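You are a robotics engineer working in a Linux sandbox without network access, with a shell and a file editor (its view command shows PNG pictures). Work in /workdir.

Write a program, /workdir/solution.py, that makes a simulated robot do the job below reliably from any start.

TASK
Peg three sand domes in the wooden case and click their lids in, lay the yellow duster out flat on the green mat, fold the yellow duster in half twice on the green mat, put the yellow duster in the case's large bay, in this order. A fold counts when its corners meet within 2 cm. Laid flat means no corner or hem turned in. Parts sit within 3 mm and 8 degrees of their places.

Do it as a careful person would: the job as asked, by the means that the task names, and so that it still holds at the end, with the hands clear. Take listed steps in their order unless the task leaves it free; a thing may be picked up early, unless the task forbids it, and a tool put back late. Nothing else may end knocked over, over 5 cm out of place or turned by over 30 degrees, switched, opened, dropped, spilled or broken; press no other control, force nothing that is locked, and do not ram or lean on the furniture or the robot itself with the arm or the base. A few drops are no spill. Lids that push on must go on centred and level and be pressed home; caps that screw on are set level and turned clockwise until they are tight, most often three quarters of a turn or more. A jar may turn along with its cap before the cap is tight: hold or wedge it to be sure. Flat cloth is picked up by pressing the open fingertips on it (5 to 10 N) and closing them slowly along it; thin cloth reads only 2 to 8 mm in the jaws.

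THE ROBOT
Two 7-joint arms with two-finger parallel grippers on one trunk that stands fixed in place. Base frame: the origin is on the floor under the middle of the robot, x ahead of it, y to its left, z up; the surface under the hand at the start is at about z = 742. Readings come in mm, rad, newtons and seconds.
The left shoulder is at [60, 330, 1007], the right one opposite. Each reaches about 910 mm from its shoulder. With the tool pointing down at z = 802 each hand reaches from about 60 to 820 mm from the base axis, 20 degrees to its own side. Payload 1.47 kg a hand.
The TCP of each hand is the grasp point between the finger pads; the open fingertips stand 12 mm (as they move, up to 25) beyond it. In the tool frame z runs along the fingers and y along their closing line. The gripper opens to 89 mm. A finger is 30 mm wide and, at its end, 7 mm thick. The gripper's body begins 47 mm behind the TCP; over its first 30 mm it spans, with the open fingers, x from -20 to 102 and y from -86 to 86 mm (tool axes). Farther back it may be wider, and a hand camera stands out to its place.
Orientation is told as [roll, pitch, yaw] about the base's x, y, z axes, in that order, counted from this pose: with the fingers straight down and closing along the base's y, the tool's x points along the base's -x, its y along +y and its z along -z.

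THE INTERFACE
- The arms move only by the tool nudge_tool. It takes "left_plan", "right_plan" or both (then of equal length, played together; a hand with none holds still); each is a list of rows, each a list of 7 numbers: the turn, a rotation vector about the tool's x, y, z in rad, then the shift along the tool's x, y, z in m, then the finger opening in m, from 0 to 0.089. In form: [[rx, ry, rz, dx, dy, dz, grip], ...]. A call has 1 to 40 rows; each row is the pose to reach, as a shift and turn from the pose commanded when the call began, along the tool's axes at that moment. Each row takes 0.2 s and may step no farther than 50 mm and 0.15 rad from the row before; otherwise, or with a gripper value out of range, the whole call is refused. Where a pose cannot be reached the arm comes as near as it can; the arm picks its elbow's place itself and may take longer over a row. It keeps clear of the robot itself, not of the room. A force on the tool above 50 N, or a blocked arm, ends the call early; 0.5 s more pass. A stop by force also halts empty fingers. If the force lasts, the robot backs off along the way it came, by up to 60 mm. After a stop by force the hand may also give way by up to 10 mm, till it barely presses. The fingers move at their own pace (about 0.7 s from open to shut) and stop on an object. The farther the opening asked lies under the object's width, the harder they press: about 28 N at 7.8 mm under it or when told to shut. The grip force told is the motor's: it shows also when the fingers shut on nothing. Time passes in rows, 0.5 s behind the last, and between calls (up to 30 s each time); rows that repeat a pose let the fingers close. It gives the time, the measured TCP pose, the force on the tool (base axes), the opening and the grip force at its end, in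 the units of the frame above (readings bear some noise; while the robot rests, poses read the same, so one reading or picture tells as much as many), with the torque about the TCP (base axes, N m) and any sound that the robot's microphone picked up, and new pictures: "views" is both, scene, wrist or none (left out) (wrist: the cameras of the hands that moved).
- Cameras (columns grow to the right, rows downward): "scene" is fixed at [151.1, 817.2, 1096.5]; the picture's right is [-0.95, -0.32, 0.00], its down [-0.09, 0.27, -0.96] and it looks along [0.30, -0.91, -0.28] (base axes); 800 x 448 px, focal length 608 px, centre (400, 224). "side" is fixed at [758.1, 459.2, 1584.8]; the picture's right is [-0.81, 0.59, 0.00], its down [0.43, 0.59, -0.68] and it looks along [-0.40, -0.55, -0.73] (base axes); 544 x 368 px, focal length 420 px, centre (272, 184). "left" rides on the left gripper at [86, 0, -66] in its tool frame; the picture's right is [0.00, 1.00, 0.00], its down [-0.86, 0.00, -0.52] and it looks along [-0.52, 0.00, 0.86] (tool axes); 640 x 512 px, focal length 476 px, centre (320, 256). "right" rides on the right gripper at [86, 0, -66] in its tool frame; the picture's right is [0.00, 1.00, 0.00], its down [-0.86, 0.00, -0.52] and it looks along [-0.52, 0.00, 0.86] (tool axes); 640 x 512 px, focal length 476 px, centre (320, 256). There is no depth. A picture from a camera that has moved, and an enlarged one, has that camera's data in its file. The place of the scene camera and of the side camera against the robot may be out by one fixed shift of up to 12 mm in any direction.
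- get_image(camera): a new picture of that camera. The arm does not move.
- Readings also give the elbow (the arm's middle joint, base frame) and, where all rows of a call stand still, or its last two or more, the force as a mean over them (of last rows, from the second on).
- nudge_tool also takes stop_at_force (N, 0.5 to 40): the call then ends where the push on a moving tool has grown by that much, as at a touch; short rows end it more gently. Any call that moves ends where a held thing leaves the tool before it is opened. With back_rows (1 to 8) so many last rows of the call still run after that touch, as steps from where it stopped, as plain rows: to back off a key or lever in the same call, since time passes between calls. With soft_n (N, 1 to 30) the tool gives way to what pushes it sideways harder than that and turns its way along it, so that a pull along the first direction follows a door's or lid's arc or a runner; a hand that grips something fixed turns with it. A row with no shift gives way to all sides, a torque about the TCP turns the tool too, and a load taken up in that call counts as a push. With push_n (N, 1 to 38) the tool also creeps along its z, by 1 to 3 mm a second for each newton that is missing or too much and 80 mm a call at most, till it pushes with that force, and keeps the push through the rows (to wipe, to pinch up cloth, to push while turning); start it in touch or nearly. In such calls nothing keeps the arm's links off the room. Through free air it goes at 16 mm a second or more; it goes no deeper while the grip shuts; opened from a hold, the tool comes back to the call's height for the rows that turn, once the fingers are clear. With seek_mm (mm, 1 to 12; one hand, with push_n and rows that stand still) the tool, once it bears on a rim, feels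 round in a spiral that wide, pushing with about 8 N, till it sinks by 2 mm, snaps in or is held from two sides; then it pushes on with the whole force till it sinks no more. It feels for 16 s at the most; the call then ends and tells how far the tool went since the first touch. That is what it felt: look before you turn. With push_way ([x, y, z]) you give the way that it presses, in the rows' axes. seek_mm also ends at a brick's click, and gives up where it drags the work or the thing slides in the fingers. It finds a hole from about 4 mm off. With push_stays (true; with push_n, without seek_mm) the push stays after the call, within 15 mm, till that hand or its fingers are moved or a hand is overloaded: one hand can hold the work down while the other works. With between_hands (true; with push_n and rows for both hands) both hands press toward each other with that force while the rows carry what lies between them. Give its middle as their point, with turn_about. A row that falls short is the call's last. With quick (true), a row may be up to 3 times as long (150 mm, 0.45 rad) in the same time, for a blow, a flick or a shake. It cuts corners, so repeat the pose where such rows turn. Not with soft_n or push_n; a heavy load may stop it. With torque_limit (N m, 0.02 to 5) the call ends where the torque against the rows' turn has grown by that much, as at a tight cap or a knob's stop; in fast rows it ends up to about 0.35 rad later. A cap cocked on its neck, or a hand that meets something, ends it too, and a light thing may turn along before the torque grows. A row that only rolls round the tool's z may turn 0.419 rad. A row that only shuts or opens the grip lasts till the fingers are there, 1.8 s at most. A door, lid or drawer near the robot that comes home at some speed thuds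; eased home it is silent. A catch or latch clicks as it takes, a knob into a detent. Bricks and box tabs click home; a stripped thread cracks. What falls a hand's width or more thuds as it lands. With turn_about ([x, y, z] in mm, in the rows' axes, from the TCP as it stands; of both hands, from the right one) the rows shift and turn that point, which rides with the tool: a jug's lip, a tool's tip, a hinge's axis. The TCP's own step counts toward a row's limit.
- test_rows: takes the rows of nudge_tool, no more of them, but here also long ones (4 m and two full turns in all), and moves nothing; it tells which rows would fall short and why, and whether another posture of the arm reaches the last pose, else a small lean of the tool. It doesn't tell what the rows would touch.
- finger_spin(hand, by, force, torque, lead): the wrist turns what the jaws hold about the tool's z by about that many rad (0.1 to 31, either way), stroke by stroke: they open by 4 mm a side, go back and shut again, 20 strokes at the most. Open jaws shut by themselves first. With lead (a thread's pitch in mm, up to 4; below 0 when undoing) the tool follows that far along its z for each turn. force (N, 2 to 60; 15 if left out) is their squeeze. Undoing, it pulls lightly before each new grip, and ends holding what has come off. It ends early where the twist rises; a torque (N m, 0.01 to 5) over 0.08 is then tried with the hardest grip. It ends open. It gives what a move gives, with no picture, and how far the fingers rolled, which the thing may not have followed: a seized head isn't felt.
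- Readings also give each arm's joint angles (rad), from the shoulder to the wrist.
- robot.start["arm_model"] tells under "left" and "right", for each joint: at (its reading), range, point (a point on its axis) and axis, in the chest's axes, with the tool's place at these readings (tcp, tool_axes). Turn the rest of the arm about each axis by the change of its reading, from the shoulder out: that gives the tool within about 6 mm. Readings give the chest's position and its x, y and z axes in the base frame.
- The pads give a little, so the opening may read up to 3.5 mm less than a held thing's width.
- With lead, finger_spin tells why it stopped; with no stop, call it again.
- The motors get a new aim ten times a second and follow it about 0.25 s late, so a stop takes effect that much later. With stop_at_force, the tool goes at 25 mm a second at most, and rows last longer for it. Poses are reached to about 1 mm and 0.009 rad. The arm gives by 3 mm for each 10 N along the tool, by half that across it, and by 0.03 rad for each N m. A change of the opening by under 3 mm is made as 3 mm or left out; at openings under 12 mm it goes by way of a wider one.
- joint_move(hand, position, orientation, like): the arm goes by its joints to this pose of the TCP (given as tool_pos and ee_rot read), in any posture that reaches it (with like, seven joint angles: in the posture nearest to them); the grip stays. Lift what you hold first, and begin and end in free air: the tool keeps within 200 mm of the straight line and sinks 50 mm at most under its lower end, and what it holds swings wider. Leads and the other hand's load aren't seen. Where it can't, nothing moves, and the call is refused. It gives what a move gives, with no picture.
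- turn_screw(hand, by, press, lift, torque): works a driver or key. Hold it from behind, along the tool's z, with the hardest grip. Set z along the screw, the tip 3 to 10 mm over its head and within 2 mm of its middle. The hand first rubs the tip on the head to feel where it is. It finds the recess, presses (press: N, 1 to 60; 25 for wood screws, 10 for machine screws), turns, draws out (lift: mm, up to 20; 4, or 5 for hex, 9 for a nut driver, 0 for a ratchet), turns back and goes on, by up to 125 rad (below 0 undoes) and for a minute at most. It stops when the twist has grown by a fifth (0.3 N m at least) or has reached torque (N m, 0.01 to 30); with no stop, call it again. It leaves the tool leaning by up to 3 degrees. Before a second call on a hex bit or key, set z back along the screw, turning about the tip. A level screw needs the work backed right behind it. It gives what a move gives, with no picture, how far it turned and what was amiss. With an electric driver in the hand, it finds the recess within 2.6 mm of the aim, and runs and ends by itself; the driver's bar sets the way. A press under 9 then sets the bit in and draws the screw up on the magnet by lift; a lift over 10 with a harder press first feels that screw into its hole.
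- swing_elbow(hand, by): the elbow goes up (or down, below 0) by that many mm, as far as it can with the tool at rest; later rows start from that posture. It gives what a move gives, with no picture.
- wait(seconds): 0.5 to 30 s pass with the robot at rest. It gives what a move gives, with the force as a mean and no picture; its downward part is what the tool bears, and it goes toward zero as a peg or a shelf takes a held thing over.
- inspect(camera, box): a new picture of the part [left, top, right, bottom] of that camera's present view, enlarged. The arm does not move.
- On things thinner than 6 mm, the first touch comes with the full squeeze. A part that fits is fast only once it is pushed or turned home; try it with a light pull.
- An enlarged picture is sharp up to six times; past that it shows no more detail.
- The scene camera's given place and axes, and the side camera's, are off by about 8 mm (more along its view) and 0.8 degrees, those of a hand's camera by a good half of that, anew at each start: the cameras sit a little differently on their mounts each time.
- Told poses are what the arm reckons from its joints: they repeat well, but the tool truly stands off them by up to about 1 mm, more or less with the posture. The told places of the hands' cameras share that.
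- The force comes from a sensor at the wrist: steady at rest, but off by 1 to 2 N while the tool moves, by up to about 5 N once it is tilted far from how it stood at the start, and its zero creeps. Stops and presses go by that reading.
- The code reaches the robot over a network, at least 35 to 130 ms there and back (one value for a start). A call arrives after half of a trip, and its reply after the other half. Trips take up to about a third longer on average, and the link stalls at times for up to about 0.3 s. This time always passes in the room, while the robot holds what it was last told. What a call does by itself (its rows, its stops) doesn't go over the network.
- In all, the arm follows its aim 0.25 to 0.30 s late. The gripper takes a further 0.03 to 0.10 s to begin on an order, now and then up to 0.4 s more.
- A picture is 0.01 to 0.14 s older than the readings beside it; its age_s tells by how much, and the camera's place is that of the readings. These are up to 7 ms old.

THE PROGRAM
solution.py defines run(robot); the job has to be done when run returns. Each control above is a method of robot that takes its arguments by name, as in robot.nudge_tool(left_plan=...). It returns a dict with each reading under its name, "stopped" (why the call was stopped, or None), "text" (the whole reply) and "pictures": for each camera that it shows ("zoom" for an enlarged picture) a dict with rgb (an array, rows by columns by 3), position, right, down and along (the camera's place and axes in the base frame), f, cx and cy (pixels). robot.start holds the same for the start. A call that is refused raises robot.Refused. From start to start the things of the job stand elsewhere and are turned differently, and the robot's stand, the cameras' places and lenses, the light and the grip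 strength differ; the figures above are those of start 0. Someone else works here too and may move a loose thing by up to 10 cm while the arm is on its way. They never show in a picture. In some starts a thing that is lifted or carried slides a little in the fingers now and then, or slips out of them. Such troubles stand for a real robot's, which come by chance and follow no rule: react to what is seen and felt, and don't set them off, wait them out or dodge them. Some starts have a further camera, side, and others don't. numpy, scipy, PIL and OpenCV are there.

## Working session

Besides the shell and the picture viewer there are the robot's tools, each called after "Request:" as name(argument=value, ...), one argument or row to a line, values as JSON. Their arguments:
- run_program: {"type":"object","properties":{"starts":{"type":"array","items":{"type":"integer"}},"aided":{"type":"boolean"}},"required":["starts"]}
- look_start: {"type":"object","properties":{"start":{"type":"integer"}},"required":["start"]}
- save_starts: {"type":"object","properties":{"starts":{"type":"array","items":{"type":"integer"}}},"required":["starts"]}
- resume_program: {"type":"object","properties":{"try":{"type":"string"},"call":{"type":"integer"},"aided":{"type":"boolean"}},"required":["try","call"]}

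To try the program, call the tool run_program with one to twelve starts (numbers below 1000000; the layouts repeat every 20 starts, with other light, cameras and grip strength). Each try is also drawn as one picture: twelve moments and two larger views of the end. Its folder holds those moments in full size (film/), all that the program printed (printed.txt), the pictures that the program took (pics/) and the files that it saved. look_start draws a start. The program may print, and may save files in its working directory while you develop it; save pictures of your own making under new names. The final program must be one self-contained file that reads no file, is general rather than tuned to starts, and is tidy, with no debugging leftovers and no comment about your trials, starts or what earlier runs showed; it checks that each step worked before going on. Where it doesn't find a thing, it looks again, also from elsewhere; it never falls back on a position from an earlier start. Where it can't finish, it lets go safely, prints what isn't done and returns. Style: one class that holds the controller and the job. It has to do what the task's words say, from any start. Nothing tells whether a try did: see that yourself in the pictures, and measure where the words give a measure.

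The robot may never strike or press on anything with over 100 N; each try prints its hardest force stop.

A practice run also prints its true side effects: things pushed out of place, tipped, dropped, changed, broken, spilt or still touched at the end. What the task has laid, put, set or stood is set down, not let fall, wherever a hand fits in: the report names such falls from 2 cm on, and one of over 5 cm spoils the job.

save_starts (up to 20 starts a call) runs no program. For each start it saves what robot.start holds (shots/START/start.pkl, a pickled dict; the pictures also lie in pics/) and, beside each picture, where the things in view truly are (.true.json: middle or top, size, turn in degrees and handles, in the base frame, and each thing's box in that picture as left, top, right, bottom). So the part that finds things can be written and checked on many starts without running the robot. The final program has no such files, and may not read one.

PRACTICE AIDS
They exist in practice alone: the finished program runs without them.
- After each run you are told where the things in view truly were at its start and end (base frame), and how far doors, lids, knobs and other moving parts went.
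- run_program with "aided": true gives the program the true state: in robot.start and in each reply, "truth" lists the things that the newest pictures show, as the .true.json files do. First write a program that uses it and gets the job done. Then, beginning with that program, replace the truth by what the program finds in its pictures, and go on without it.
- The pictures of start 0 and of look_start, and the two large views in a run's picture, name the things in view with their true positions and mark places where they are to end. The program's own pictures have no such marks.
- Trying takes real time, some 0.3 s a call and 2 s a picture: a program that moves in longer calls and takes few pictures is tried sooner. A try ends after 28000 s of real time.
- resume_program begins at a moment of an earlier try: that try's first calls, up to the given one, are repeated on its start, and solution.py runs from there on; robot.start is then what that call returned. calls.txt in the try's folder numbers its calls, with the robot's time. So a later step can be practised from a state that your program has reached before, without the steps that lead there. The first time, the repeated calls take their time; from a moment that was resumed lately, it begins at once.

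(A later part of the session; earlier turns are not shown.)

```bash
cd /workdir && for s in 16 11; do echo "=== $s"; grep -v -E "PIC|slid|^ *[0-9.]+ top " runs/019_start$s/log.txt | cut -c1-170 | head -130; done
```

```text
=== 16
   3.1 ELBOW [  92.  -409.2 1292. ] [ 1.45  -0.368 -0.895  2.135 -0.3    1.26  -2.456]
  21.8 CAL [1.1, -9.9, 7.6, 0.6, 7.6, -2.7, -1.5, -3.4, -9.4, -4.9, 3.5, 2.5, -8.0, -9.1, 4.7] [0.48 0.41 0.39 0.38 0.55 0.47 0.99 0.39]
  21.8 mat [ 298. -503.] near 373.60353736949446
  25.4 OVER case [491.18, 150.86, -0.01] board [461.02, 356.53, -0.07] {'dome': [[365, 406], [496, 411], [566, 379]], 'lid': [[349, 313], [462, 280], [559, 305], [336, 42
  35.2 both dome [355.4 411.8 761. ] tilt 16.1 az 2.92 match 0.44 score 83 true [353.0, 412.0, 765.0] 16
  35.2 grasp yaw -3.63 pitch 0.20 off 0.0 depth 9.0 gap 3.6 cost 0.1
  42.8 gripped l [353.3, 411.2, 775.6] o[-3.63, 0.1, 0.03] F[0.1, 0.3, 0.5] w40.8 ff17.5
  48.2 held [ 0.1 -0.6  0.3] dome [379.6  81.9 829. ] tilt 0.4 az -0.55 match 0.29 score 8 
  48.2 target [4.1 1.3 0. ] peg [383.3  82.8 755.3] tilt 0.0 az -0.24 match 0.61 score 38 
  49.9 held [ 0.1 -0.1 -0.1] dome [383.1  82.5 829.4] tilt 0.5 az 0.47 match 0.40 score 29 
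  49.9 target [-0.  0.  0.] peg [383.2  82.8 755.3] tilt 0.0 az -0.13 match 0.62 score 39 
  53.1   line [ 0.38 -0.24  3.59]
  54.0   line [-0.52  0.49  2.59]
  55.0   line [0.48 0.03 2.49]
  56.0   line [0.38 0.09 2.49]
  57.0   line [0.38 0.09 2.49]
  58.3 in [ 0.5  0.6 -2.1] l [382.8, 81.1, 783.8] o[-3.14, -0.15, 0.05] F[-0.2, 0.3, -0.4] w41.2 ff23.9
  60.9 held [0.8 0.2 0.3] dome [383.6  82.2 828.2] tilt 4.2 az -0.03 match 0.36 score 22 
  60.9 target [-0.1 -0.   0. ] peg [383.1  82.8 755.3] tilt 0.0 az -0.12 match 0.62 score 40 
  62.8 held [ 0.  -0.1 -0.1] dome [382.6  82.3 828.8] tilt 0.2 az 2.13 match 0.47 score 43 
  62.8 target [-0.2  0.1  0. ] peg [382.9  82.9 755.3] tilt 0.0 az 0.05 match 0.59 score 36 
  65.9   line [ 1.11 -0.73  4.8 ]
  66.9   line [0.01 1.28 2.2 ]
  67.9   line [-0.19 -0.03  2.1 ]
  69.1 in [-0.8 -0.6 -8.4] l [376.9, 80.5, 776.3] o[-3.14, 0.03, 0.03] F[-1.5, 1.0, 0.3] w41.2 ff23.7
  79.7 seat [ 2.5 -0.7 -2.5] dome [381.7  80.8 763.5] tilt 0.5 az -0.16 match 0.52 score 133 
  81.9 OVER case [492.36, 150.74, -0.0] board [461.35, 356.68, -0.07] {'dome': [[495, 408], [379, 78], [568, 377]], 'lid': [[350, 312], [464, 279], [560, 305], [498, 444]
  90.3 both dome [495.7 419.5 763. ] tilt 16.1 az 1.51 match 0.70 score 189 true [494.0, 421.0, 765.0] 17
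  90.3 grasp yaw -1.86 pitch 0.00 off 0.0 depth 9.0 gap 6.6 cost 0.2
 100.3 gripped l [496.1, 423.7, 776.2] o[-1.86, -0.02, -0.28] F[0.5, -0.3, 0.0] w40.4 ff22.6
 106.1 held [-0.  -0.2  0. ] dome [380.3  81.3 828.7] tilt 3.7 az 0.47 match 0.26 score 3 
 106.1 target [-1.6 -7.8  0. ] peg [378.9  73.1 755.3] tilt 0.0 az 1.79 match 0.19 score -6 
 106.1 TROUBLE the dome or its place is not where it should be
 107.6 set down at [705. 154. 742.] yaw -3.41 tip 0.00 tilt nan drop -8.8
 121.1 OVER case [491.8, 150.89, -0.0] board [460.83, 356.76, -0.07] {'dome': [[378, 79], [566, 378], [691, 160]], 'lid': [[349, 313], [462, 280], [559, 305], [592, 391]]
 130.3 both dome [380.4  80.1 763.6] tilt 0.6 az -1.67 match 0.60 score 155 true [379.0, 82.0, 766.0] 0
 130.3 grasp yaw -3.63 pitch 0.00 off 0.0 depth 9.0 gap 5.0 cost 0.0
 138.3 gripped l [380.7, 80.1, 778.7] o[-3.63, 0.0, 0.01] F[-0.2, 0.2, 0.1] w40.8 ff23.4
 142.6 held [ 0.5 -0.7  0.5] dome [380.3  79.9 828.4] tilt 0.4 az 2.77 match 0.45 score 39 
 142.6 target [3.  2.5 0. ] peg [383.6  82.2 755.3] tilt 0.0 az 0.13 match 0.58 score 35 
 144.4 held [ 0.1 -0.6  0.1] dome [383.5  82.  828.5] tilt 0.1 az 2.35 match 0.46 score 40 
 144.4 target [-0.   0.3  0. ] peg [383.6  82.5 755.3] tilt 0.1 az 0.05 match 0.58 score 35 
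 147.6   line [-0.35  0.46  3.97]
 148.6   line [0.75 0.16 2.37]
 149.6   line [-0.75 -0.24  2.37]
 150.6   line [0.45 0.36 2.17]
 151.6   line [ 0.15 -0.64  3.17]
 152.7 in [-0.7 -0.2 -9.4] l [382.6, 80.9, 779.5] o[-3.14, -0.01, 0.01] F[-1.6, -0.9, -0.5] w40.8 ff22.8
 163.5 seat [ 2.2  0.8 -2.5] dome [382.8  80.5 763.5] tilt 0.5 az -0.53 match 0.55 score 141 
 165.5 OVER case [493.19, 150.7, -0.0] board [461.28, 356.7, -0.07] {'dome': [[380, 78], [692, 159], [567, 378]], 'lid': [[350, 313], [463, 279], [559, 304], [593, 391]]}
 173.1 both dome [381.9  79.6 763.5] tilt 0.6 az -1.63 match 0.62 score 161 true [380.0, 81.0, 766.0] 0
 173.1 grasp yaw -3.14 pitch 0.00 off 0.0 depth 9.0 gap 2.3 cost 0.8
 179.7 TROUBLE the fingers met something beside a dome
 185.1 OVER case [492.8, 150.93, 0.0] board [460.83, 356.7, -0.07] {'dome': [[380, 79], [567, 379], [691, 161]], 'lid': [[349, 313], [462, 280], [559, 305], [550, 401], [
 192.4 both dome [382.2  79.9 763.6] tilt 0.5 az 0.27 match 0.48 score 129 true [380.0, 81.0, 766.0] 0
 192.4 grasp yaw -3.14 pitch 0.00 off 0.0 depth 9.0 gap 2.6 cost 0.6
 200.1 gripped l [382.2, 80.4, 777.4] o[-3.14, -0.01, -0.01] F[0.0, 0.4, 0.1] w40.8 ff23.1
 203.6 held [ 0.4 -0.7  0.2] dome [381.5  85.5 828.3] tilt 1.0 az -2.39 match 0.37 score 25 
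 203.6 target [ 3.1 -2.9  0. ] peg [384.8  81.8 755.3] tilt 0.1 az 0.07 match 0.56 score 33 
 205.4 held [0.2 0.2 0.1] dome [385.3  81.9 827.8] tilt 0.3 az -1.38 match 0.45 score 40 
 205.4 target [ 0.1 -0.1  0. ] peg [384.9  81.7 755.3] tilt 0.1 az 0.07 match 0.58 score 35 
 208.5   line [-0.28  0.27  4.99]
 209.5   line [ 0.88 -0.23  2.  ]
 210.5   line [-0.48  0.57  2.69]
 211.5   line [ 0.12 -1.03  2.49]
 212.5   line [-0.48  0.37  2.39]
 213.7 in [-0.2  0.6 -8. ] l [382.7, 80.8, 778.3] o[-3.14, 0.02, 0.03] F[-1.4, 0.1, 3.0] w40.8 ff23.8
 224.3 seat [ 1.9 -3.9 -2. ] dome [383.7  80.9 764. ] tilt 0.6 az -0.42 match 0.47 score 110 
 226.4 OVER case [493.73, 151.06, -0.01] board [461.13, 356.59, -0.07] {'dome': [[380, 79], [691, 159], [566, 378]], 'lid': [[349, 312], [462, 279], [559, 304], [550, 400
 233.5 both dome [383.   80.5 763.2] tilt 0.6 az 0.22 match 0.52 score 134 true [381.0, 82.0, 766.0] 0
 233.5 grasp yaw -3.63 pitch 0.00 off 0.0 depth 9.0 gap 5.1 cost 0.0
 241.3 gripped l [382.8, 79.6, 778.2] o[-3.63, -0.01, -0.0] F[0.3, 0.3, 0.4] w40.8 ff22.5
 246.0 held [ 0.  -0.6 -0. ] dome [383.   80.7 828.2] tilt 1.4 az -2.79 match 0.35 score 19 
 246.0 target [2.5 2.1 0. ] peg [385.2  82.1 755.3] tilt 0.1 az 0.07 match 0.55 score 32 
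 249.2   line [0.83 0.06 4.35]
 250.2   line [-0.27  0.56  2.25]
 251.2   line [-0.17  0.56  2.35]
 252.2   line [ 0.33 -1.04  2.05]
 253.1   line [-0.17  0.56  3.15]
 254.3 in [-0.1  0.6 -0.5] l [384.0, 80.5, 786.5] o[-3.14, 0.02, 0.04] F[-0.2, 0.1, -0.3] w40.8 ff22.4
 256.9 held [0.4 0.2 0. ] dome [385.5  81.9 828.1] tilt 1.8 az -0.44 match 0.43 score 36 
 256.9 target [0.2 0.  0. ] peg [385.4  82.1 755.3] tilt 0.1 az -0.01 match 0.57 score 35 
 260.0   line [0.27 0.4  3.94]
 261.0   line [-0.93  0.7   2.64]
 262.0   line [-0.23 -0.5   2.74]
 263.0   line [ 1.17 -0.    1.44]
 264.0   line [-0.33 -0.3   2.94]
 265.4 in [-1.  -0.6 -8.3] l [382.4, 79.7, 778.7] o[-3.14, 0.05, 0.03] F[0.1, 0.7, 0.1] w40.8 ff22.1
 276.2 seat [ 1.2  0.2 -2.8] dome [383.9  80.1 763.2] tilt 0.4 az -0.54 match 0.55 score 141 
 278.2 OVER case [493.65, 150.31, -0.0] board [461.1, 356.38, -0.07] {'dome': [[380, 78], [691, 160], [566, 378]], 'lid': [[349, 313], [463, 279], [559, 304], [586, 401],
 284.9 both dome [382.8  79.3 763.4] tilt 0.6 az -1.62 match 0.62 score 164 true [381.0, 81.0, 766.0] 0
 284.9 grasp yaw -3.63 pitch 0.00 off 0.0 depth 9.0 gap 4.8 cost 0.0
 292.4 gripped l [382.4, 79.8, 778.1] o[-3.63, 0.0, 0.01] F[0.1, 0.1, -0.1] w40.4 ff19.9
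 296.9 held [ 0.6 -0.7  0.4] dome [383.1  79.5 826.5] tilt 1.0 az 2.78 match 0.40 score 29 
 296.9 target [3.  2.5 0. ] peg [385.9  81.4 755.3] tilt 0.1 az 0.06 match 0.58 score 36 
 299.7   line [0.18 0.61 4.17]
 300.7   line [0.18 0.51 3.07]
 301.7   line [-0.42 -0.49  1.87]
 302.7   line [-0.42 -0.49  1.77]
 303.7   line [-0.12  0.51  2.97]
 304.8 in [-0.   0.1 -0.4] l [383.1, 79.8, 786.6] o[-3.14, 0.02, 0.03] F[0.1, 0.2, -0.6] w40.4 ff20.0
 307.4 held [ 0.4 -0.1  0.3] dome [386.1  81.7 828.1] tilt 1.6 az -0.54 match 0.41 score 32 
 307.4 target [0.1 0.4 0. ] peg [386.1  81.9 755.3] tilt 0.1 az 0.03 match 0.58 score 35 
 310.4   line [-0.74 -0.06  4.25]
 311.4   line [0.46 0.64 2.05]
 312.4   line [ 0.06 -0.66  3.15]
 313.4   line [-0.94 -0.16  1.85]
 314.4   line [0.36 0.04 3.15]
 315.6 in [ 0.3 -0.3 -3.3] l [383.0, 80.0, 784.0] o[-3.13, 0.04, 0.01] F[0.1, 0.4, -0.6] w40.4 ff20.6
 333.4 sought [  3.    2.2 -10. ] l [385.7, 82.5, 777.2] o[-3.11, 0.04, 0.01] F[-3.7, 0.2, 9.4] w40.4 ff20.5 the left tool went since the first touch: [2.0, 2.1, -1.1]
 344.6 seat [ 5.   6.2 -1.6] dome [387.9  85.2 764.4] tilt 1.3 az -1.22 match 0.50 score 115 
 344.6 domes False
=== 11
  20.8 CAL [-0.6, -0.2, -12.3, -4.3, 5.5, -3.1, 3.2, 3.5, 3.3, 1.2, 6.5, -0.3, 0.7, 1.2, 10.5] [0.33 0.36 0.33 0.35 1.03 0.32 1.69 0.31]
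  20.8 mat [ 356. -459.] near 395.3252536631306
  25.3 ELBOW [  81.  -352.1 1303.2] [ 0.956 -0.166 -0.604  1.977 -0.098  1.3    0.084]
  25.3 OVER case [539.9, 201.55, 0.0] board [546.27, 418.73, -0.05] {'dome': [[441, 443], [548, 447], [617, 471]], 'lid': [[542, 341], [642, 460], [439, 401], [523, 388],
  31.4 ELBOW [  83. -356. 1303.] [ 1.028 -0.175 -0.668  1.976 -0.113  1.304  0.098]
  34.5 ELBOW [  82.1 -356.  1303. ] [ 1.028 -0.175 -0.668  1.976 -0.113  1.304  0.098]
  34.5 both dome [432.3 451.4 764.5] tilt 14.2 az 3.08 match 0.73 score 186 true [433.0, 450.0, 765.0] 14
  34.5 grasp yaw -2.45 pitch 0.10 off 0.0 depth 9.0 gap 7.8 cost 0.1
  37.8 ELBOW [  82.1 -356.  1303. ] [ 1.028 -0.175 -0.668  1.976 -0.113  1.304  0.098]
  40.6 ELBOW [  82.1 -356.  1303. ] [ 1.028 -0.175 -0.668  1.976 -0.113  1.304  0.098]
  42.6 ELBOW [  82.1 -356.  1303. ] [ 1.028 -0.175 -0.668  1.976 -0.113  1.304  0.098]
  42.6 gripped l [430.0, 452.2, 778.8] o[-2.45, 0.17, -0.08] F[0.2, 0.5, 0.9] w40.8 ff24.3
  43.8 ELBOW [  82.1 -356.  1303. ] [ 1.028 -0.175 -0.668  1.976 -0.113  1.304  0.098]
  45.0 ELBOW [  82.1 -356.  1303. ] [ 1.028 -0.175 -0.668  1.976 -0.113  1.304  0.098]
  48.2 ELBOW [  82.1 -356.  1303. ] [ 1.026 -0.175 -0.668  1.976 -0.113  1.304  0.098]
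  48.2 held [-0.7  0.  -0.3] dome [427.5 131.8 828.1] tilt 1.0 az -0.40 match 0.42 score 34 
  48.2 target [ 0.1  0.9 -0. ] peg [427.6 133.  755.3] tilt 0.0 az 1.08 match 0.60 score 37 
  50.2 ELBOW [  82.1 -356.  1303. ] [ 1.026 -0.175 -0.668  1.976 -0.113  1.304  0.098]
  51.4 ELBOW [  82.1 -356.  1303. ] [ 1.026 -0.175 -0.668  1.976 -0.113  1.304  0.098]
  51.4   line [-0.26  0.3   4.06]
  52.4 ELBOW [  82.1 -356.  1303. ] [ 1.026 -0.175 -0.668  1.976 -0.113  1.304  0.098]
  52.4   line [-0.26  0.3   2.96]
  53.4 ELBOW [  82.1 -356.  1303. ] [ 1.026 -0.175 -0.668  1.976 -0.113  1.304  0.098]
  53.4   line [0.84 0.3  1.86]
  54.4 ELBOW [  82.1 -356.  1303. ] [ 1.026 -0.175 -0.668  1.976 -0.113  1.304  0.098]
  54.4   line [-0.36  0.2   2.66]
  55.4 ELBOW [  82.1 -356.  1303. ] [ 1.026 -0.175 -0.668  1.976 -0.113  1.304  0.098]
  55.4   line [-0.26  0.2   2.66]
  56.8 ELBOW [  82.1 -356.  1303. ] [ 1.026 -0.175 -0.668  1.976 -0.113  1.304  0.098]
  56.8 in [ 0.6 -0.6 -6.4] l [430.3, 132.2, 779.9] o[-3.14, -0.08, -0.01] F[-0.2, -0.3, 0.7] w40.8 ff24.0
  58.4 ELBOW [  82.1 -356.  1303. ] [ 1.026 -0.175 -0.668  1.976 -0.113  1.304  0.098]
  59.8 ELBOW [  82.1 -356.  1303. ] [ 1.026 -0.175 -0.668  1.976 -0.113  1.304  0.098]
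  61.8 ELBOW [  82.1 -356.  1303. ] [ 1.026 -0.175 -0.668  1.976 -0.113  1.304  0.098]
  63.4 ELBOW [  82.1 -356.  1303. ] [ 1.026 -0.175 -0.668  1.976 -0.113  1.304  0.098]
  64.2 ELBOW [  82.1 -356.  1303. ] [ 1.026 -0.175 -0.668  1.976 -0.112  1.304  0.098]
  65.9 ELBOW [  82.1 -356.  1303. ] [ 1.026 -0.175 -0.668  1.976 -0.113  1.304  0.098]
  68.1 ELBOW [  82.1 -356.  1303. ] [ 1.026 -0.175 -0.668  1.976 -0.113  1.304  0.098]
  68.1 seat [-0.2  0.9  0. ] dome [427.3 133.  766. ] tilt 0.4 az -0.70 match 0.53 score 136 
  70.3 ELBOW [  82.1 -356.  1303. ] [ 1.026 -0.175 -0.668  1.976 -0.113  1.304  0.098]
  70.3 OVER case [539.56, 201.16, 0.0] board [546.11, 418.49, -0.06] {'dome': [[548, 446], [617, 471]], 'lid': [[543, 340], [439, 400], [643, 458], [524, 387], [566, 467]
  75.7 ELBOW [  82.1 -356.  1303. ] [ 1.026 -0.175 -0.668  1.976 -0.113  1.304  0.096]
  78.7 ELBOW [  82.1 -356.  1303. ] [ 1.025 -0.175 -0.667  1.976 -0.113  1.304  0.096]
  78.7 both dome [547.5 442.2 768.3] tilt 0.5 az -1.20 match 0.60 score 174 true [548.0, 441.0, 768.0] 0
  78.7 grasp yaw -2.55 pitch 0.00 off 0.0 depth 9.0 gap 9.1 cost 0.1
  82.7 ELBOW [  82.1 -356.  1303. ] [ 1.025 -0.175 -0.667  1.976 -0.112  1.304  0.096]
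  85.7 ELBOW [  82.1 -356.  1303. ] [ 1.025 -0.175 -0.667  1.976 -0.112  1.304  0.096]
  87.7 ELBOW [  82.1 -356.  1303. ] [ 1.025 -0.175 -0.667  1.976 -0.113  1.304  0.096]
  87.7 gripped l [548.1, 442.4, 782.7] o[-2.55, -0.0, 0.01] F[0.0, -0.4, 0.8] w40.8 ff23.7
  88.9 ELBOW [  82.1 -356.  1303. ] [ 1.025 -0.175 -0.667  1.976 -0.112  1.304  0.096]
  90.1 ELBOW [  82.1 -356.  1303. ] [ 1.025 -0.175 -0.667  1.976 -0.112  1.304  0.096]
  92.9 ELBOW [  82.1 -356.  1303. ] [ 1.025 -0.175 -0.667  1.976 -0.113  1.304  0.096]
  92.9 held [-0.2 -0.3  0. ] dome [428.1 201.2 828.2] tilt 0.3 az -0.54 match 0.69 score 85 
  92.9 target [ 0.4  0.2 -0. ] peg [427.7 200.9 755.3] tilt 0.0 az 0.88 match 0.58 score 36 
  95.0 ELBOW [  82.1 -356.  1303. ] [ 1.025 -0.175 -0.667  1.976 -0.113  1.304  0.096]
  96.2 ELBOW [  82.1 -356.  1303. ] [ 1.025 -0.175 -0.667  1.976 -0.112  1.304  0.096]
  96.2   line [0.34 0.21 4.37]
  97.2 ELBOW [  82.1 -356.  1303. ] [ 1.025 -0.175 -0.667  1.976 -0.112  1.304  0.096]
  97.2   line [-0.86  0.01  1.77]
  98.2 ELBOW [  82.1 -356.  1303. ] [ 1.025 -0.175 -0.667  1.976 -0.112  1.304  0.096]
  98.2   line [0.34 0.21 2.97]
  99.2 ELBOW [  82.1 -356.  1303. ] [ 1.025 -0.175 -0.667  1.976 -0.112  1.304  0.096]
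  99.2   line [ 0.14 -0.99  1.67]
 100.2 ELBOW [  82.1 -356.  1303. ] [ 1.025 -0.175 -0.667  1.976 -0.112  1.304  0.096]
 100.2   line [0.04 0.91 3.17]
 101.6 ELBOW [  82.1 -356.  1303. ] [ 1.025 -0.175 -0.667  1.976 -0.112  1.304  0.096]
 101.6 in [ 0.4  0.5 -6.7] l [428.8, 200.9, 781.0] o[-3.14, 0.01, 0.01] F[0.3, -0.7, 1.1] w40.5 ff23.3
 103.2 ELBOW [  82.1 -356.  1303. ] [ 1.025 -0.175 -0.667  1.976 -0.112  1.304  0.096]
 104.6 ELBOW [  82.1 -356.  1303. ] [ 1.025 -0.175 -0.667  1.976 -0.112  1.304  0.096]
 106.6 ELBOW [  82.1 -356.  1303. ] [ 1.025 -0.175 -0.667  1.976 -0.112  1.304  0.096]
 108.2 ELBOW [  82.1 -356.  1303. ] [ 1.025 -0.175 -0.667  1.976 -0.112  1.304  0.096]
 109.0 ELBOW [  82.1 -356.  1303. ] [ 1.025 -0.175 -0.667  1.976 -0.112  1.304  0.096]
 110.7 ELBOW [  82.1 -356.  1303. ] [ 1.025 -0.175 -0.667  1.976 -0.112  1.304  0.096]
 112.9 ELBOW [  82.1 -356.  1303. ] [ 1.025 -0.175 -0.667  1.976 -0.112  1.304  0.096]
 112.9 seat [0.3 0.7 0.6] dome [427.7 201.5 766.6] tilt 0.7 az -0.28 match 0.54 score 135 
 115.2 ELBOW [  83. -355. 1303.] [ 1.025 -0.173 -0.667  1.974 -0.112  1.302  0.096]
 118.5 ELBOW [  83. -355. 1303.] [ 1.025 -0.173 -0.667  1.974 -0.112  1.304  0.096]
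 118.5 OVER case [540.34, 201.4, -0.0] board [546.54, 418.54, -0.06] {'dome': [[617, 471]], 'lid': [[543, 340], [440, 401], [644, 461], [524, 387]]}
 123.9 ELBOW [  83. -355. 1303.] [ 1.025 -0.173 -0.665  1.976 -0.112  1.302  0.098]
 126.8 ELBOW [  82.2 -356.1 1302.9] [ 1.023 -0.175 -0.665  1.976 -0.112  1.304  0.098]
 126.8 both dome [614.8 466.8 768.2] tilt 0.4 az -1.37 match 0.63 score 175 true [615.0, 465.0, 768.0] 0
 126.8 grasp yaw -3.04 pitch 0.00 off 0.0 depth 9.0 gap 9.0 cost 0.0
 129.9 ELBOW [  82.2 -355.2 1302.9] [ 1.023 -0.175 -0.665  1.976 -0.112  1.304  0.098]
 132.7 ELBOW [  82.  -356.1 1303. ] [ 1.023 -0.175 -0.665  1.976 -0.112  1.302  0.098]
 134.7 ELBOW [  82.  -356.1 1303. ] [ 1.023 -0.175 -0.665  1.976 -0.112  1.302  0.098]
 134.7 gripped l [613.8, 466.9, 781.9] o[-3.04, -0.0, 0.01] F[-0.1, -0.1, 0.5] w40.8 ff25.9
 135.9 ELBOW [  82.1 -354.8 1302.9] [ 1.023 -0.175 -0.665  1.976 -0.112  1.304  0.098]
 137.2 ELBOW [  82.1 -354.8 1302.9] [ 1.023 -0.175 -0.665  1.976 -0.112  1.304  0.098]
 140.0 ELBOW [  82.1 -356.  1303.1] [ 1.023 -0.175 -0.665  1.976 -0.112  1.302  0.098]
 140.0 held [-0.3 -0.5 -0.4] dome [426.9 269.4 828.5] tilt 0.8 az 1.11 match 0.66 score 80 
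 140.0 target [ 0.2  0.5 -0. ] peg [427.8 269.3 755.3] tilt 0.0 az 1.03 match 0.56 score 33 
 142.0 ELBOW [  82.1 -356.  1303.1] [ 1.023 -0.175 -0.665  1.976 -0.112  1.302  0.098]
 143.2 ELBOW [  82. -355. 1303.] [ 1.023 -0.175 -0.665  1.976 -0.112  1.304  0.098]
 143.2   line [ 0.22 -0.58  3.95]
 144.1 ELBOW [  82. -355. 1303.] [ 1.023 -0.175 -0.665  1.976 -0.112  1.302  0.098]
 144.1   line [0.12 0.72 2.65]
 145.3 ELBOW [  82. -355. 1303.] [ 1.023 -0.175 -0.665  1.976 -0.112  1.302  0.098]
 145.3   line [ 0.52 -0.48  2.65]
 146.3 ELBOW [  82. -355. 1303.] [ 1.023 -0.175 -0.665  1.976 -0.112  1.304  0.098]
 146.3   line [-0.88  0.62  2.75]
 147.3 ELBOW [  82. -355. 1303.] [ 1.023 -0.175 -0.665  1.976 -0.112  1.302  0.098]
 147.3   line [ 0.22 -0.48  2.25]
 148.8 ELBOW [  82. -355. 1303.] [ 1.023 -0.175 -0.665  1.976 -0.112  1.302  0.098]
 148.8 in [ 0.2 -0.2 -6.3] l [427.4, 268.5, 780.2] o[-3.13, 0.0, 0.01] F[-0.5, -0.1, 1.1] w40.8 ff26.2
 150.3 ELBOW [  82. -355. 1303.] [ 1.023 -0.175 -0.665  1.976 -0.112  1.304  0.098]
 151.7 ELBOW [  82. -355. 1303.] [ 1.023 -0.175 -0.665  1.976 -0.112  1.302  0.098]
 153.5 ELBOW [  82. -355. 1303.] [ 1.023 -0.175 -0.665  1.976 -0.112  1.302  0.098]
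 155.1 ELBOW [  82. -355. 1303.] [ 1.023 -0.175 -0.665  1.976 -0.112  1.304  0.098]
 155.9 ELBOW [  82. -355. 1303.] [ 1.023 -0.175 -0.665  1.976 -0.112  1.304  0.096]
 157.7 ELBOW [  82. -355. 1303.] [ 1.023 -0.175 -0.665  1.976 -0.112  1.304  0.098]
 159.8 ELBOW [  82. -355. 1303.] [ 1.023 -0.175 -0.665  1.976 -0.112  1.304  0.098]
 159.8 seat [0.3 0.4 0.5] dome [427.9 269.2 766.5] tilt 0.5 az 0.01 match 0.51 score 140 
 159.8 domes True
 162.6 ELBOW [  82. -355. 1303.] [ 1.023 -0.173 -0.663  1.976 -0.112  1.302  0.098]
 162.6 OVER case [540.22, 201.23, 0.0] board [546.15, 418.31, -0.06] {'dome': [], 'lid': [[542, 340], [439, 400], [524, 387]]}
 168.0 ELBOW [  82. -355. 1303.] [ 1.021 -0.175 -0.663  1.976 -0.112  1.302  0.098]
 171.6 ELBOW [  82. -355. 1303.] [ 1.021 -0.173 -0.663  1.976 -0.112  1.304  0.098]
 171.6 both lid [541.9 340.5 749.3] tilt 0.8 az 1.99 match 0.71 score 188 true [542.0, 339.0, 748.0] 0
 171.6 grasp yaw -1.95 pitch 0.00 off 0.0 depth 2.8 gap 3.5 cost 0.2
 175.4 ELBOW [  82. -355. 1303.] [ 1.021 -0.175 -0.663  1.976 -0.112  1.302  0.098]
 177.3 ELBOW [  82. -355. 1303.] [ 1.021 -0.173 -0.663  1.976 -0.112  1.304  0.098]
 179.9 ELBOW [  82. -355. 1303.] [ 1.021 -0.173 -0.663  1.976 -0.112  1.304  0.098]
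 179.9 gripped l [542.1, 342.0, 773.5] o[-1.95, 0.01, -0.01] F[0.0, 0.9, 4.0] w12.9 ff16.9
 180.9 ELBOW [  82. -355. 1303.] [ 1.021 -0.173 -0.663  1.976 -0.112  1.304  0.098]
 182.1 ELBOW [  82. -355. 1303.] [ 1.021 -0.173 -0.663  1.976 -0.112  1.304  0.098]
 185.3 ELBOW [  82. -355. 1303.] [ 1.021 -0.175 -0.663  1.976 -0.112  1.304  0.098]
 185.3 held [-0.2 -0.2 -0.2] lid [429.5 130.8 817.3] tilt 3.8 az 2.04 match 0.28 score 6 
 185.3 target [-2.4  2.7 -0. ] dome [427.2 132.8 766. ] tilt 0.0 az -0.82 match 0.69 score 87 
 188.2 ELBOW [  82. -355. 1303.] [ 1.021 -0.173 -0.663  1.976 -0.112  1.304  0.098]
 188.2 held [0.3 0.3 0.6] lid [428.2 133.4 817.5] tilt 1.8 az 0.35 match 0.44 score 31 
 188.2 target [ 0.5  0.3 -0. ] dome [427.7 133.1 766. ] tilt 0.0 az -0.97 match 0.43 score 34 
```

```bash
cd /workdir && sed -i "/ELBOW/d" src/z_debug.py; echo "=== 11"; grep -v -E "PIC|ELBOW|slid| line |^ *[0-9.]+ top " runs/019_start11/log.txt | cut -c1-170 | sed -n 30,120p; for s in 19 13; do echo "=== $s"; grep -v -E "PIC|ELBOW|slid| line |^ *[0-9.]+ top " runs/019_start$s/log.txt | cut -c1-170 | awk '/domes/{f=1} f||/CAL/'; done
```

```text
=== 11
 171.6 grasp yaw -1.95 pitch 0.00 off 0.0 depth 2.8 gap 3.5 cost 0.2
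 179.9 gripped l [542.1, 342.0, 773.5] o[-1.95, 0.01, -0.01] F[0.0, 0.9, 4.0] w12.9 ff16.9
 185.3 held [-0.2 -0.2 -0.2] lid [429.5 130.8 817.3] tilt 3.8 az 2.04 match 0.28 score 6 
 185.3 target [-2.4  2.7 -0. ] dome [427.2 132.8 766. ] tilt 0.0 az -0.82 match 0.69 score 87 
 188.2 held [0.3 0.3 0.6] lid [428.2 133.4 817.5] tilt 1.8 az 0.35 match 0.44 score 31 
 188.2 target [ 0.5  0.3 -0. ] dome [427.7 133.1 766. ] tilt 0.0 az -0.97 match 0.43 score 34 
 196.4 in [-0.1 -0.6 -0.7] l [415.0, 124.6, 811.9] o[-3.13, 0.58, 0.32] F[0.4, 1.8, 1.1] w12.9 ff16.3
 198.8 held [-0.4 -0.  -0.1] lid [426.8 133.3 816.9] tilt 0.7 az 0.31 match 0.44 score 31 
 198.8 target [ 0.3  0.3 -0. ] dome [428.  133.4 766. ] tilt 0.1 az -1.29 match 0.44 score 38 
 206.7 in [-0.1 -0.7 -0.6] l [415.8, 124.7, 812.1] o[-3.13, 0.59, 0.32] F[-4.3, 1.4, 6.2] w12.9 ff16.3
 217.0 STOPPED stopped in row 3 (left hand): it sank and bears again, or is held from two sides; the commanded pose is now the measured one ['the left tool went since the
 217.0 sought [ 3.4  7.6 -2.4] l [419.2, 132.8, 810.2] o[-3.13, 0.59, 0.33] F[0.2, 1.1, 1.7] w10.5 ff16.1 the left tool went since the first touch: [2.6, 8.0, -2.3]
 222.4 collar [434.7 138.9 784.3] 151.7 153.0 103
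 229.3 OVER case [547.53, 208.91, -0.01] board [546.52, 418.32, -0.06] {'dome': [], 'lid': [[439, 400], [524, 387]]}
 237.7 both lid [437.5 400.1 749.3] tilt 73.4 az 3.08 match 0.60 score 120 true [438.0, 399.0, 749.0] 74
 237.7 grasp yaw -3.15 pitch 0.00 off 9.0 depth 5.6 gap 1.5 cost 6.1
 246.2 gripped l [428.8, 400.3, 769.2] o[-3.15, -0.0, -0.0] F[-0.2, -0.6, 0.5] w14.4 ff24.3
 248.5 set down at [476. 534. 742.] yaw -2.69 tip -0.15 tilt 1.13 drop -2.2
 259.6 OVER case [547.29, 208.83, -0.01] board [546.48, 418.11, -0.06] {'dome': [], 'lid': [[478, 536], [524, 387]]}
 267.9 both lid [475.5 534.6 749.2] tilt 73.9 az -2.71 match 0.60 score 124 true [476.0, 534.0, 749.0] 74
 267.9 grasp yaw -0.01 pitch 0.00 off -9.0 depth 5.6 gap 1.6 cost 2.8
 276.5 gripped l [466.5, 535.3, 768.8] o[-0.01, 0.0, 0.0] F[0.2, -0.4, 0.2] w14.4 ff19.1
 278.8 set down at [537. 534. 742.] yaw -3.94 tip 1.10 tilt 0.45 drop -1.3
 299.9 OVER case [547.37, 209.53, -0.01] board [546.66, 418.81, -0.06] {'dome': [], 'lid': [[537, 534], [524, 388]]}
 307.7 both lid [536.6 534.6 748.9] tilt 0.5 az 1.83 match 0.70 score 186 true [537.0, 534.0, 748.0] 0
 307.7 grasp yaw -2.76 pitch 0.00 off 0.0 depth 2.8 gap 4.0 cost 0.0
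 315.2 gripped l [536.4, 535.0, 771.5] o[-2.76, 0.0, -0.01] F[0.0, -0.5, 0.3] w14.4 ff24.7
 321.2 held [-0.4 -0.5 -0.1] lid [435.2 142.6 817.8] tilt 0.6 az -1.68 match 0.56 score 50 
 321.2 target [-0.3 -0.2 -0. ] dome [434.3 141.8 766. ] tilt 0.1 az 0.23 match 0.60 score 69 
 329.6 in [-0.6 -0.3  0.5] l [433.6, 141.6, 813.8] o[-3.15, 0.02, -0.02] F[-0.2, -0.4, 0.5] w14.1 ff23.7
 331.9 held [-0.   0.4  0.1] lid [434.1 141.4 816.8] tilt 1.9 az 1.62 match 0.20 score -8 
 331.9 target [-1.3  0.6 -0. ] dome [433.  142.3 766. ] tilt 0.1 az 0.03 match 0.62 score 72 
 334.6 held [ 0.  -0.  -0.1] lid [433.2 142.  817.2] tilt 1.3 az 0.51 match 0.39 score 23 
 334.6 target [-0.1 -0.5 -0. ] dome [432.9 141.8 766. ] tilt 0.0 az 0.15 match 0.42 score 32 
 337.1 held [0.3 0.2 0.3] lid [433.  141.5 817. ] tilt 1.9 az 2.85 match 0.39 score 24 
 337.1 target [ 0.7  0.  -0. ] dome [433.5 141.8 766. ] tilt 0.0 az -0.07 match 0.28 score 6 
 337.1 TROUBLE the lid or its place is not where it should be
 338.9 set down at [761. 213. 742.] yaw -3.31 tip 0.05 tilt 0.74 drop 1.9
 341.4 short left 116.7 0.234 ['left hand out of reach, approached as far as the arm can: row 9 (row 9: the arm is stretched; short ']
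Traceback (most recent call last):
<run_path>.Trouble: the lid or its place is not where it should be

During handling of the above exception, another exception occurred:

Traceback (most recent call last):
<run_path>.Trouble: a hand fell short of its aim

=== 19
  18.4 CAL [-4.5, -3.3, 7.7, 8.6, -2.5, -4.0, -1.2, 5.0, 5.5, 11.4, -6.8, 2.0, 4.1, -8.0, 10.1] [0.38 0.36 0.52 0.39 0.48 0.35 0.45 0.3 ]
 163.4 domes True
 165.6 OVER case [389.78, 52.07, -0.0] board [320.83, 256.62, 0.04] {'dome': [], 'lid': [[435, 179], [198, 333], [340, 239], [375, 253], [198, 281], [198, 306], [198, 191
 175.3 both lid [432.1 176.3 748.3] tilt 73.7 az 2.67 match 0.65 score 139 true [433.0, 176.0, 749.0] 74
 175.3 grasp yaw -1.28 pitch 0.00 off -9.0 depth 4.9 gap 1.1 cost 4.8
 184.2 gripped l [429.7, 185.5, 768.5] o[-1.28, 0.0, 0.0] F[0.0, 0.5, 0.1] w13.9 ff20.7
 186.5 set down at [478. 225. 742.] yaw -4.59 tip 1.10 tilt 0.77 drop -2.2
 204.0 OVER case [388.71, 51.22, -0.0] board [319.95, 255.89, 0.04] {'dome': [], 'lid': [[474, 227], [340, 238], [375, 253], [198, 303], [198, 333], [198, 317], [198, 204
 211.6 both lid [474.9 226.7 748.8] tilt 0.4 az -2.36 match 0.76 score 210 true [475.0, 227.0, 748.0] 0
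 211.6 grasp yaw -3.34 pitch 0.00 off 0.0 depth 2.8 gap 3.9 cost 0.0
 218.9 gripped l [475.0, 226.7, 771.6] o[-3.34, 0.0, 0.0] F[0.1, 0.4, -0.2] w14.5 ff20.8
 221.4 STOPPED stopped in row 3 (left hand): the held thing left the tool; the commanded pose is now the measured one []
 221.4 TROUBLE stopped in row 3 (left hand): the held thing left the tool; the commanded pose is now the measured one
 225.9 OVER case [389.37, 51.57, -0.0] board [320.65, 256.16, 0.04] {'dome': [], 'lid': [[474, 229], [340, 238], [375, 252], [198, 207], [198, 283], [198, 297], [198, 188
 234.4 both lid [473.9 228.6 749.2] tilt 0.2 az 2.96 match 0.76 score 211 true [474.0, 229.0, 748.0] 0
 234.4 grasp yaw -3.34 pitch 0.00 off 0.0 depth 2.8 gap 4.3 cost 0.0
 241.6 gripped l [473.7, 229.0, 771.0] o[-3.34, 0.0, -0.0] F[0.2, 0.4, -0.1] w14.5 ff20.4
 246.6 STOPPED stopped in row 12 (left hand): the held thing left the tool; the commanded pose is now the measured one []
 246.6 TROUBLE stopped in row 12 (left hand): the held thing left the tool; the commanded pose is now the measured one
 251.4 OVER case [389.89, 52.07, -0.0] board [321.08, 256.76, 0.04] {'dome': [], 'lid': [[301, 30], [340, 239], [375, 254], [198, 192], [198, 275], [198, 225], [198, 343]
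 259.4 both lid [301.6  29.6 755.5] tilt 0.3 az 2.34 match 0.80 score 222 true [302.0, 30.0, 754.0] 0
 272.7 OVER case [389.85, 52.05, -0.0] board [320.29, 268.96, 0.04] {'dome': [], 'lid': [[299, 30], [198, 331], [339, 251], [375, 265], [198, 206], [198, 277], [198, 243]
 281.6 both lid [301.5  29.7 755.7] tilt 0.3 az 2.34 match 0.80 score 221 true [302.0, 30.0, 754.0] 0
 293.5 OVER case [390.01, 51.74, -0.0] board [319.85, 280.12, 0.05] {'dome': [], 'lid': [[301, 30], [198, 191], [339, 263], [374, 277], [198, 280], [198, 244], [198, 331]
 301.6 both lid [301.6  29.6 755.4] tilt 0.4 az 2.20 match 0.79 score 221 true [302.0, 30.0, 754.0] 0
 314.5 OVER case [389.66, 51.78, -0.0] board [318.83, 291.97, 0.05] {'dome': [], 'lid': [[301, 30], [338, 274], [373, 288], [198, 335], [198, 281], [198, 209], [198, 296]
 321.7 both lid [301.4  29.5 755.4] tilt 0.6 az 1.93 match 0.78 score 220 true [302.0, 30.0, 754.0] 0
 330.7 lids False
=== 13
  21.3 CAL [-1.6, -2.4, 3.6, 1.9, -2.9, -1.1, 0.6, -1.0, -5.7, -3.8, 2.2, -5.8, 2.7, -3.4, 0.2] [0.39 0.32 0.36 0.36 0.33 0.33 0.36 0.4 ]
 156.7 domes True
 158.8 OVER case [489.96, 50.17, 0.0] board [454.89, 250.52, -0.0] {'dome': [], 'lid': [[435, 318], [563, 211], [471, 178]]}
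 169.1 both lid [433.7 319.2 748.8] tilt 0.2 az 3.10 match 0.73 score 199 true [434.0, 319.0, 748.0] 0
 169.1 grasp yaw -4.71 pitch 0.00 off 4.5 depth 2.8 gap 3.7 cost 0.7
 176.4 gripped l [433.3, 323.8, 771.5] o[-4.71, 0.0, -0.0] F[0.1, 0.0, -0.2] w14.1 ff25.5
 183.0 held [-0.1 -0.4 -0. ] lid [379.4 -18.5 817.7] tilt 1.2 az -1.35 match 0.50 score 40 
 183.0 target [-0.3  1.  -0. ] dome [377.6 -17.6 766. ] tilt 0.1 az 0.49 match 0.68 score 85 
 185.1 held [-0.  -0.   0.1] lid [377.3 -17.9 816.2] tilt 0.6 az 1.58 match 0.61 score 58 
 185.1 target [-0.2 -0.1 -0. ] dome [377.4 -17.7 766. ] tilt 0.1 az 0.26 match 0.69 score 85 
 193.5 in [ 0.1 -0.4 -3.6] l [372.5, -18.7, 809.4] o[-3.14, 0.0, 0.01] F[0.2, 0.0, 0.0] w14.1 ff25.0
 199.1 collar [377.2 -18.1 784.3] 252.9 247.5 29
 203.9 on handle 0.3 l [377.3, -18.5, 816.0] o[-3.97, -0.0, -0.0] F[-0.1, 0.1, 1.0] w0.0 ff22.2
 206.4 pressed -1.2 l [378.2, -19.1, 814.5] o[-3.97, 0.0, -0.01] F[-3.7, 4.9, 16.2] w0.0 ff21.4 heard: snap
 207.5 short left 7.7 0.004 []
 209.2 collar [377.5 -17.6 784.3] 254.0 253.0 28
 211.4 OVER case [490.07, 50.51, 0.0] board [454.96, 250.92, 0.0] {'dome': [], 'lid': [[470, 177], [562, 212]]}
 219.6 both lid [470.8 174.  748.1] tilt 128.4 az -1.37 match 0.72 score 163 true [471.0, 174.0, 748.0] 129
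 219.6 grasp yaw -4.71 pitch 0.00 off 6.8 depth 4.9 gap 1.2 cost 6.9
 226.0 TROUBLE the fingers met something beside a lid
 231.0 OVER case [490.47, 50.42, -0.0] board [454.85, 251.09, 0.0] {'dome': [], 'lid': [[562, 211], [471, 177]]}
 239.8 both lid [560.8 212.  749.3] tilt 8.1 az 0.07 match 0.73 score 193 true [561.0, 212.0, 749.0] 8
 250.0 OVER case [489.6, 50.37, 0.0] board [443.78, 250.41, 0.01] {'dome': [], 'lid': [[561, 212], [470, 178]]}
 258.1 both lid [560.9 212.2 748.7] tilt 0.7 az 1.97 match 0.71 score 201 true [561.0, 212.0, 748.0] 0
 258.1 grasp yaw -3.14 pitch 0.00 off -2.2 depth 2.8 gap 3.7 cost 0.3
 265.2 gripped l [562.3, 213.8, 770.8] o[-3.14, 0.0, -0.0] F[0.3, -0.1, 0.2] w14.4 ff23.8
 270.8 held [-0.4 -0.2 -0.4] lid [377.9  49.2 817.7] tilt 0.8 az 0.93 match 0.59 score 56 
 270.8 target [-0.1  0.1 -0. ] dome [377.4  50.1 766. ] tilt 0.1 az 0.27 match 0.69 score 86 
 275.9 in [-0.1 -0.2 -2.7] l [379.0, 49.6, 809.7] o[-3.14, 0.01, 0.01] F[0.1, 0.0, -0.1] w14.4 ff24.0
 281.7 collar [377.3  50.  784.3] 254.0 254.0 33
 286.4 on handle 0.6 l [377.4, 50.9, 816.3] o[-3.87, 0.0, -0.0] F[0.8, 0.0, 0.7] w0.0 ff22.1
 288.9 pressed -1.0 l [378.4, 49.7, 814.7] o[-3.86, 0.0, -0.0] F[-3.7, 4.5, 16.5] w0.0 ff21.8 heard: snap
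 290.0 short left 6.1 0.003 []
 291.7 collar [377.9  50.  784.3] 252.9 247.5 29
 295.9 OVER case [490.43, 49.97, 0.0] board [444.25, 249.89, 0.0] {'dome': [], 'lid': [[470, 177]]}
 303.7 both lid [470.9 174.2 748.1] tilt 128.4 az -1.37 match 0.72 score 162 true [471.0, 174.0, 748.0] 129
 315.0 OVER case [490.16, 50.44, 0.0] board [443.97, 262.39, 0.01] {'dome': [], 'lid': [[470, 177]]}
 323.5 both lid [471.  174.1 748.4] tilt 128.4 az -1.37 match 0.71 score 160 true [471.0, 174.0, 748.0] 129
 323.5 grasp yaw -4.71 pitch 0.00 off 6.8 depth 4.9 gap 1.5 cost 6.7
 332.1 gripped l [470.4, 180.9, 767.5] o[-4.71, 0.0, 0.0] F[0.5, -0.1, 0.3] w14.4 ff24.2
 334.4 set down at [598. 223. 742.] yaw -3.34 tip 0.00 tilt 2.24 drop -0.2
 347.8 OVER case [490.0, 50.03, 0.0] board [443.56, 262.07, 0.01] {'dome': [], 'lid': [[597, 223]]}
 356.5 both lid [598.6 222.5 748. ] tilt 128.5 az -0.01 match 0.67 score 151 true [599.0, 222.0, 748.0] 129
 356.5 grasp yaw -3.14 pitch 0.00 off -9.0 depth 4.9 gap 1.1 cost 2.2
 364.3 gripped l [607.4, 222.4, 767.9] o[-3.14, 0.0, 0.0] F[0.4, 0.1, 0.2] w14.4 ff24.6
 366.7 set down at [652. 248. 742.] yaw -4.48 tip 1.10 tilt 1.14 drop -0.6
 379.4 lids False
```

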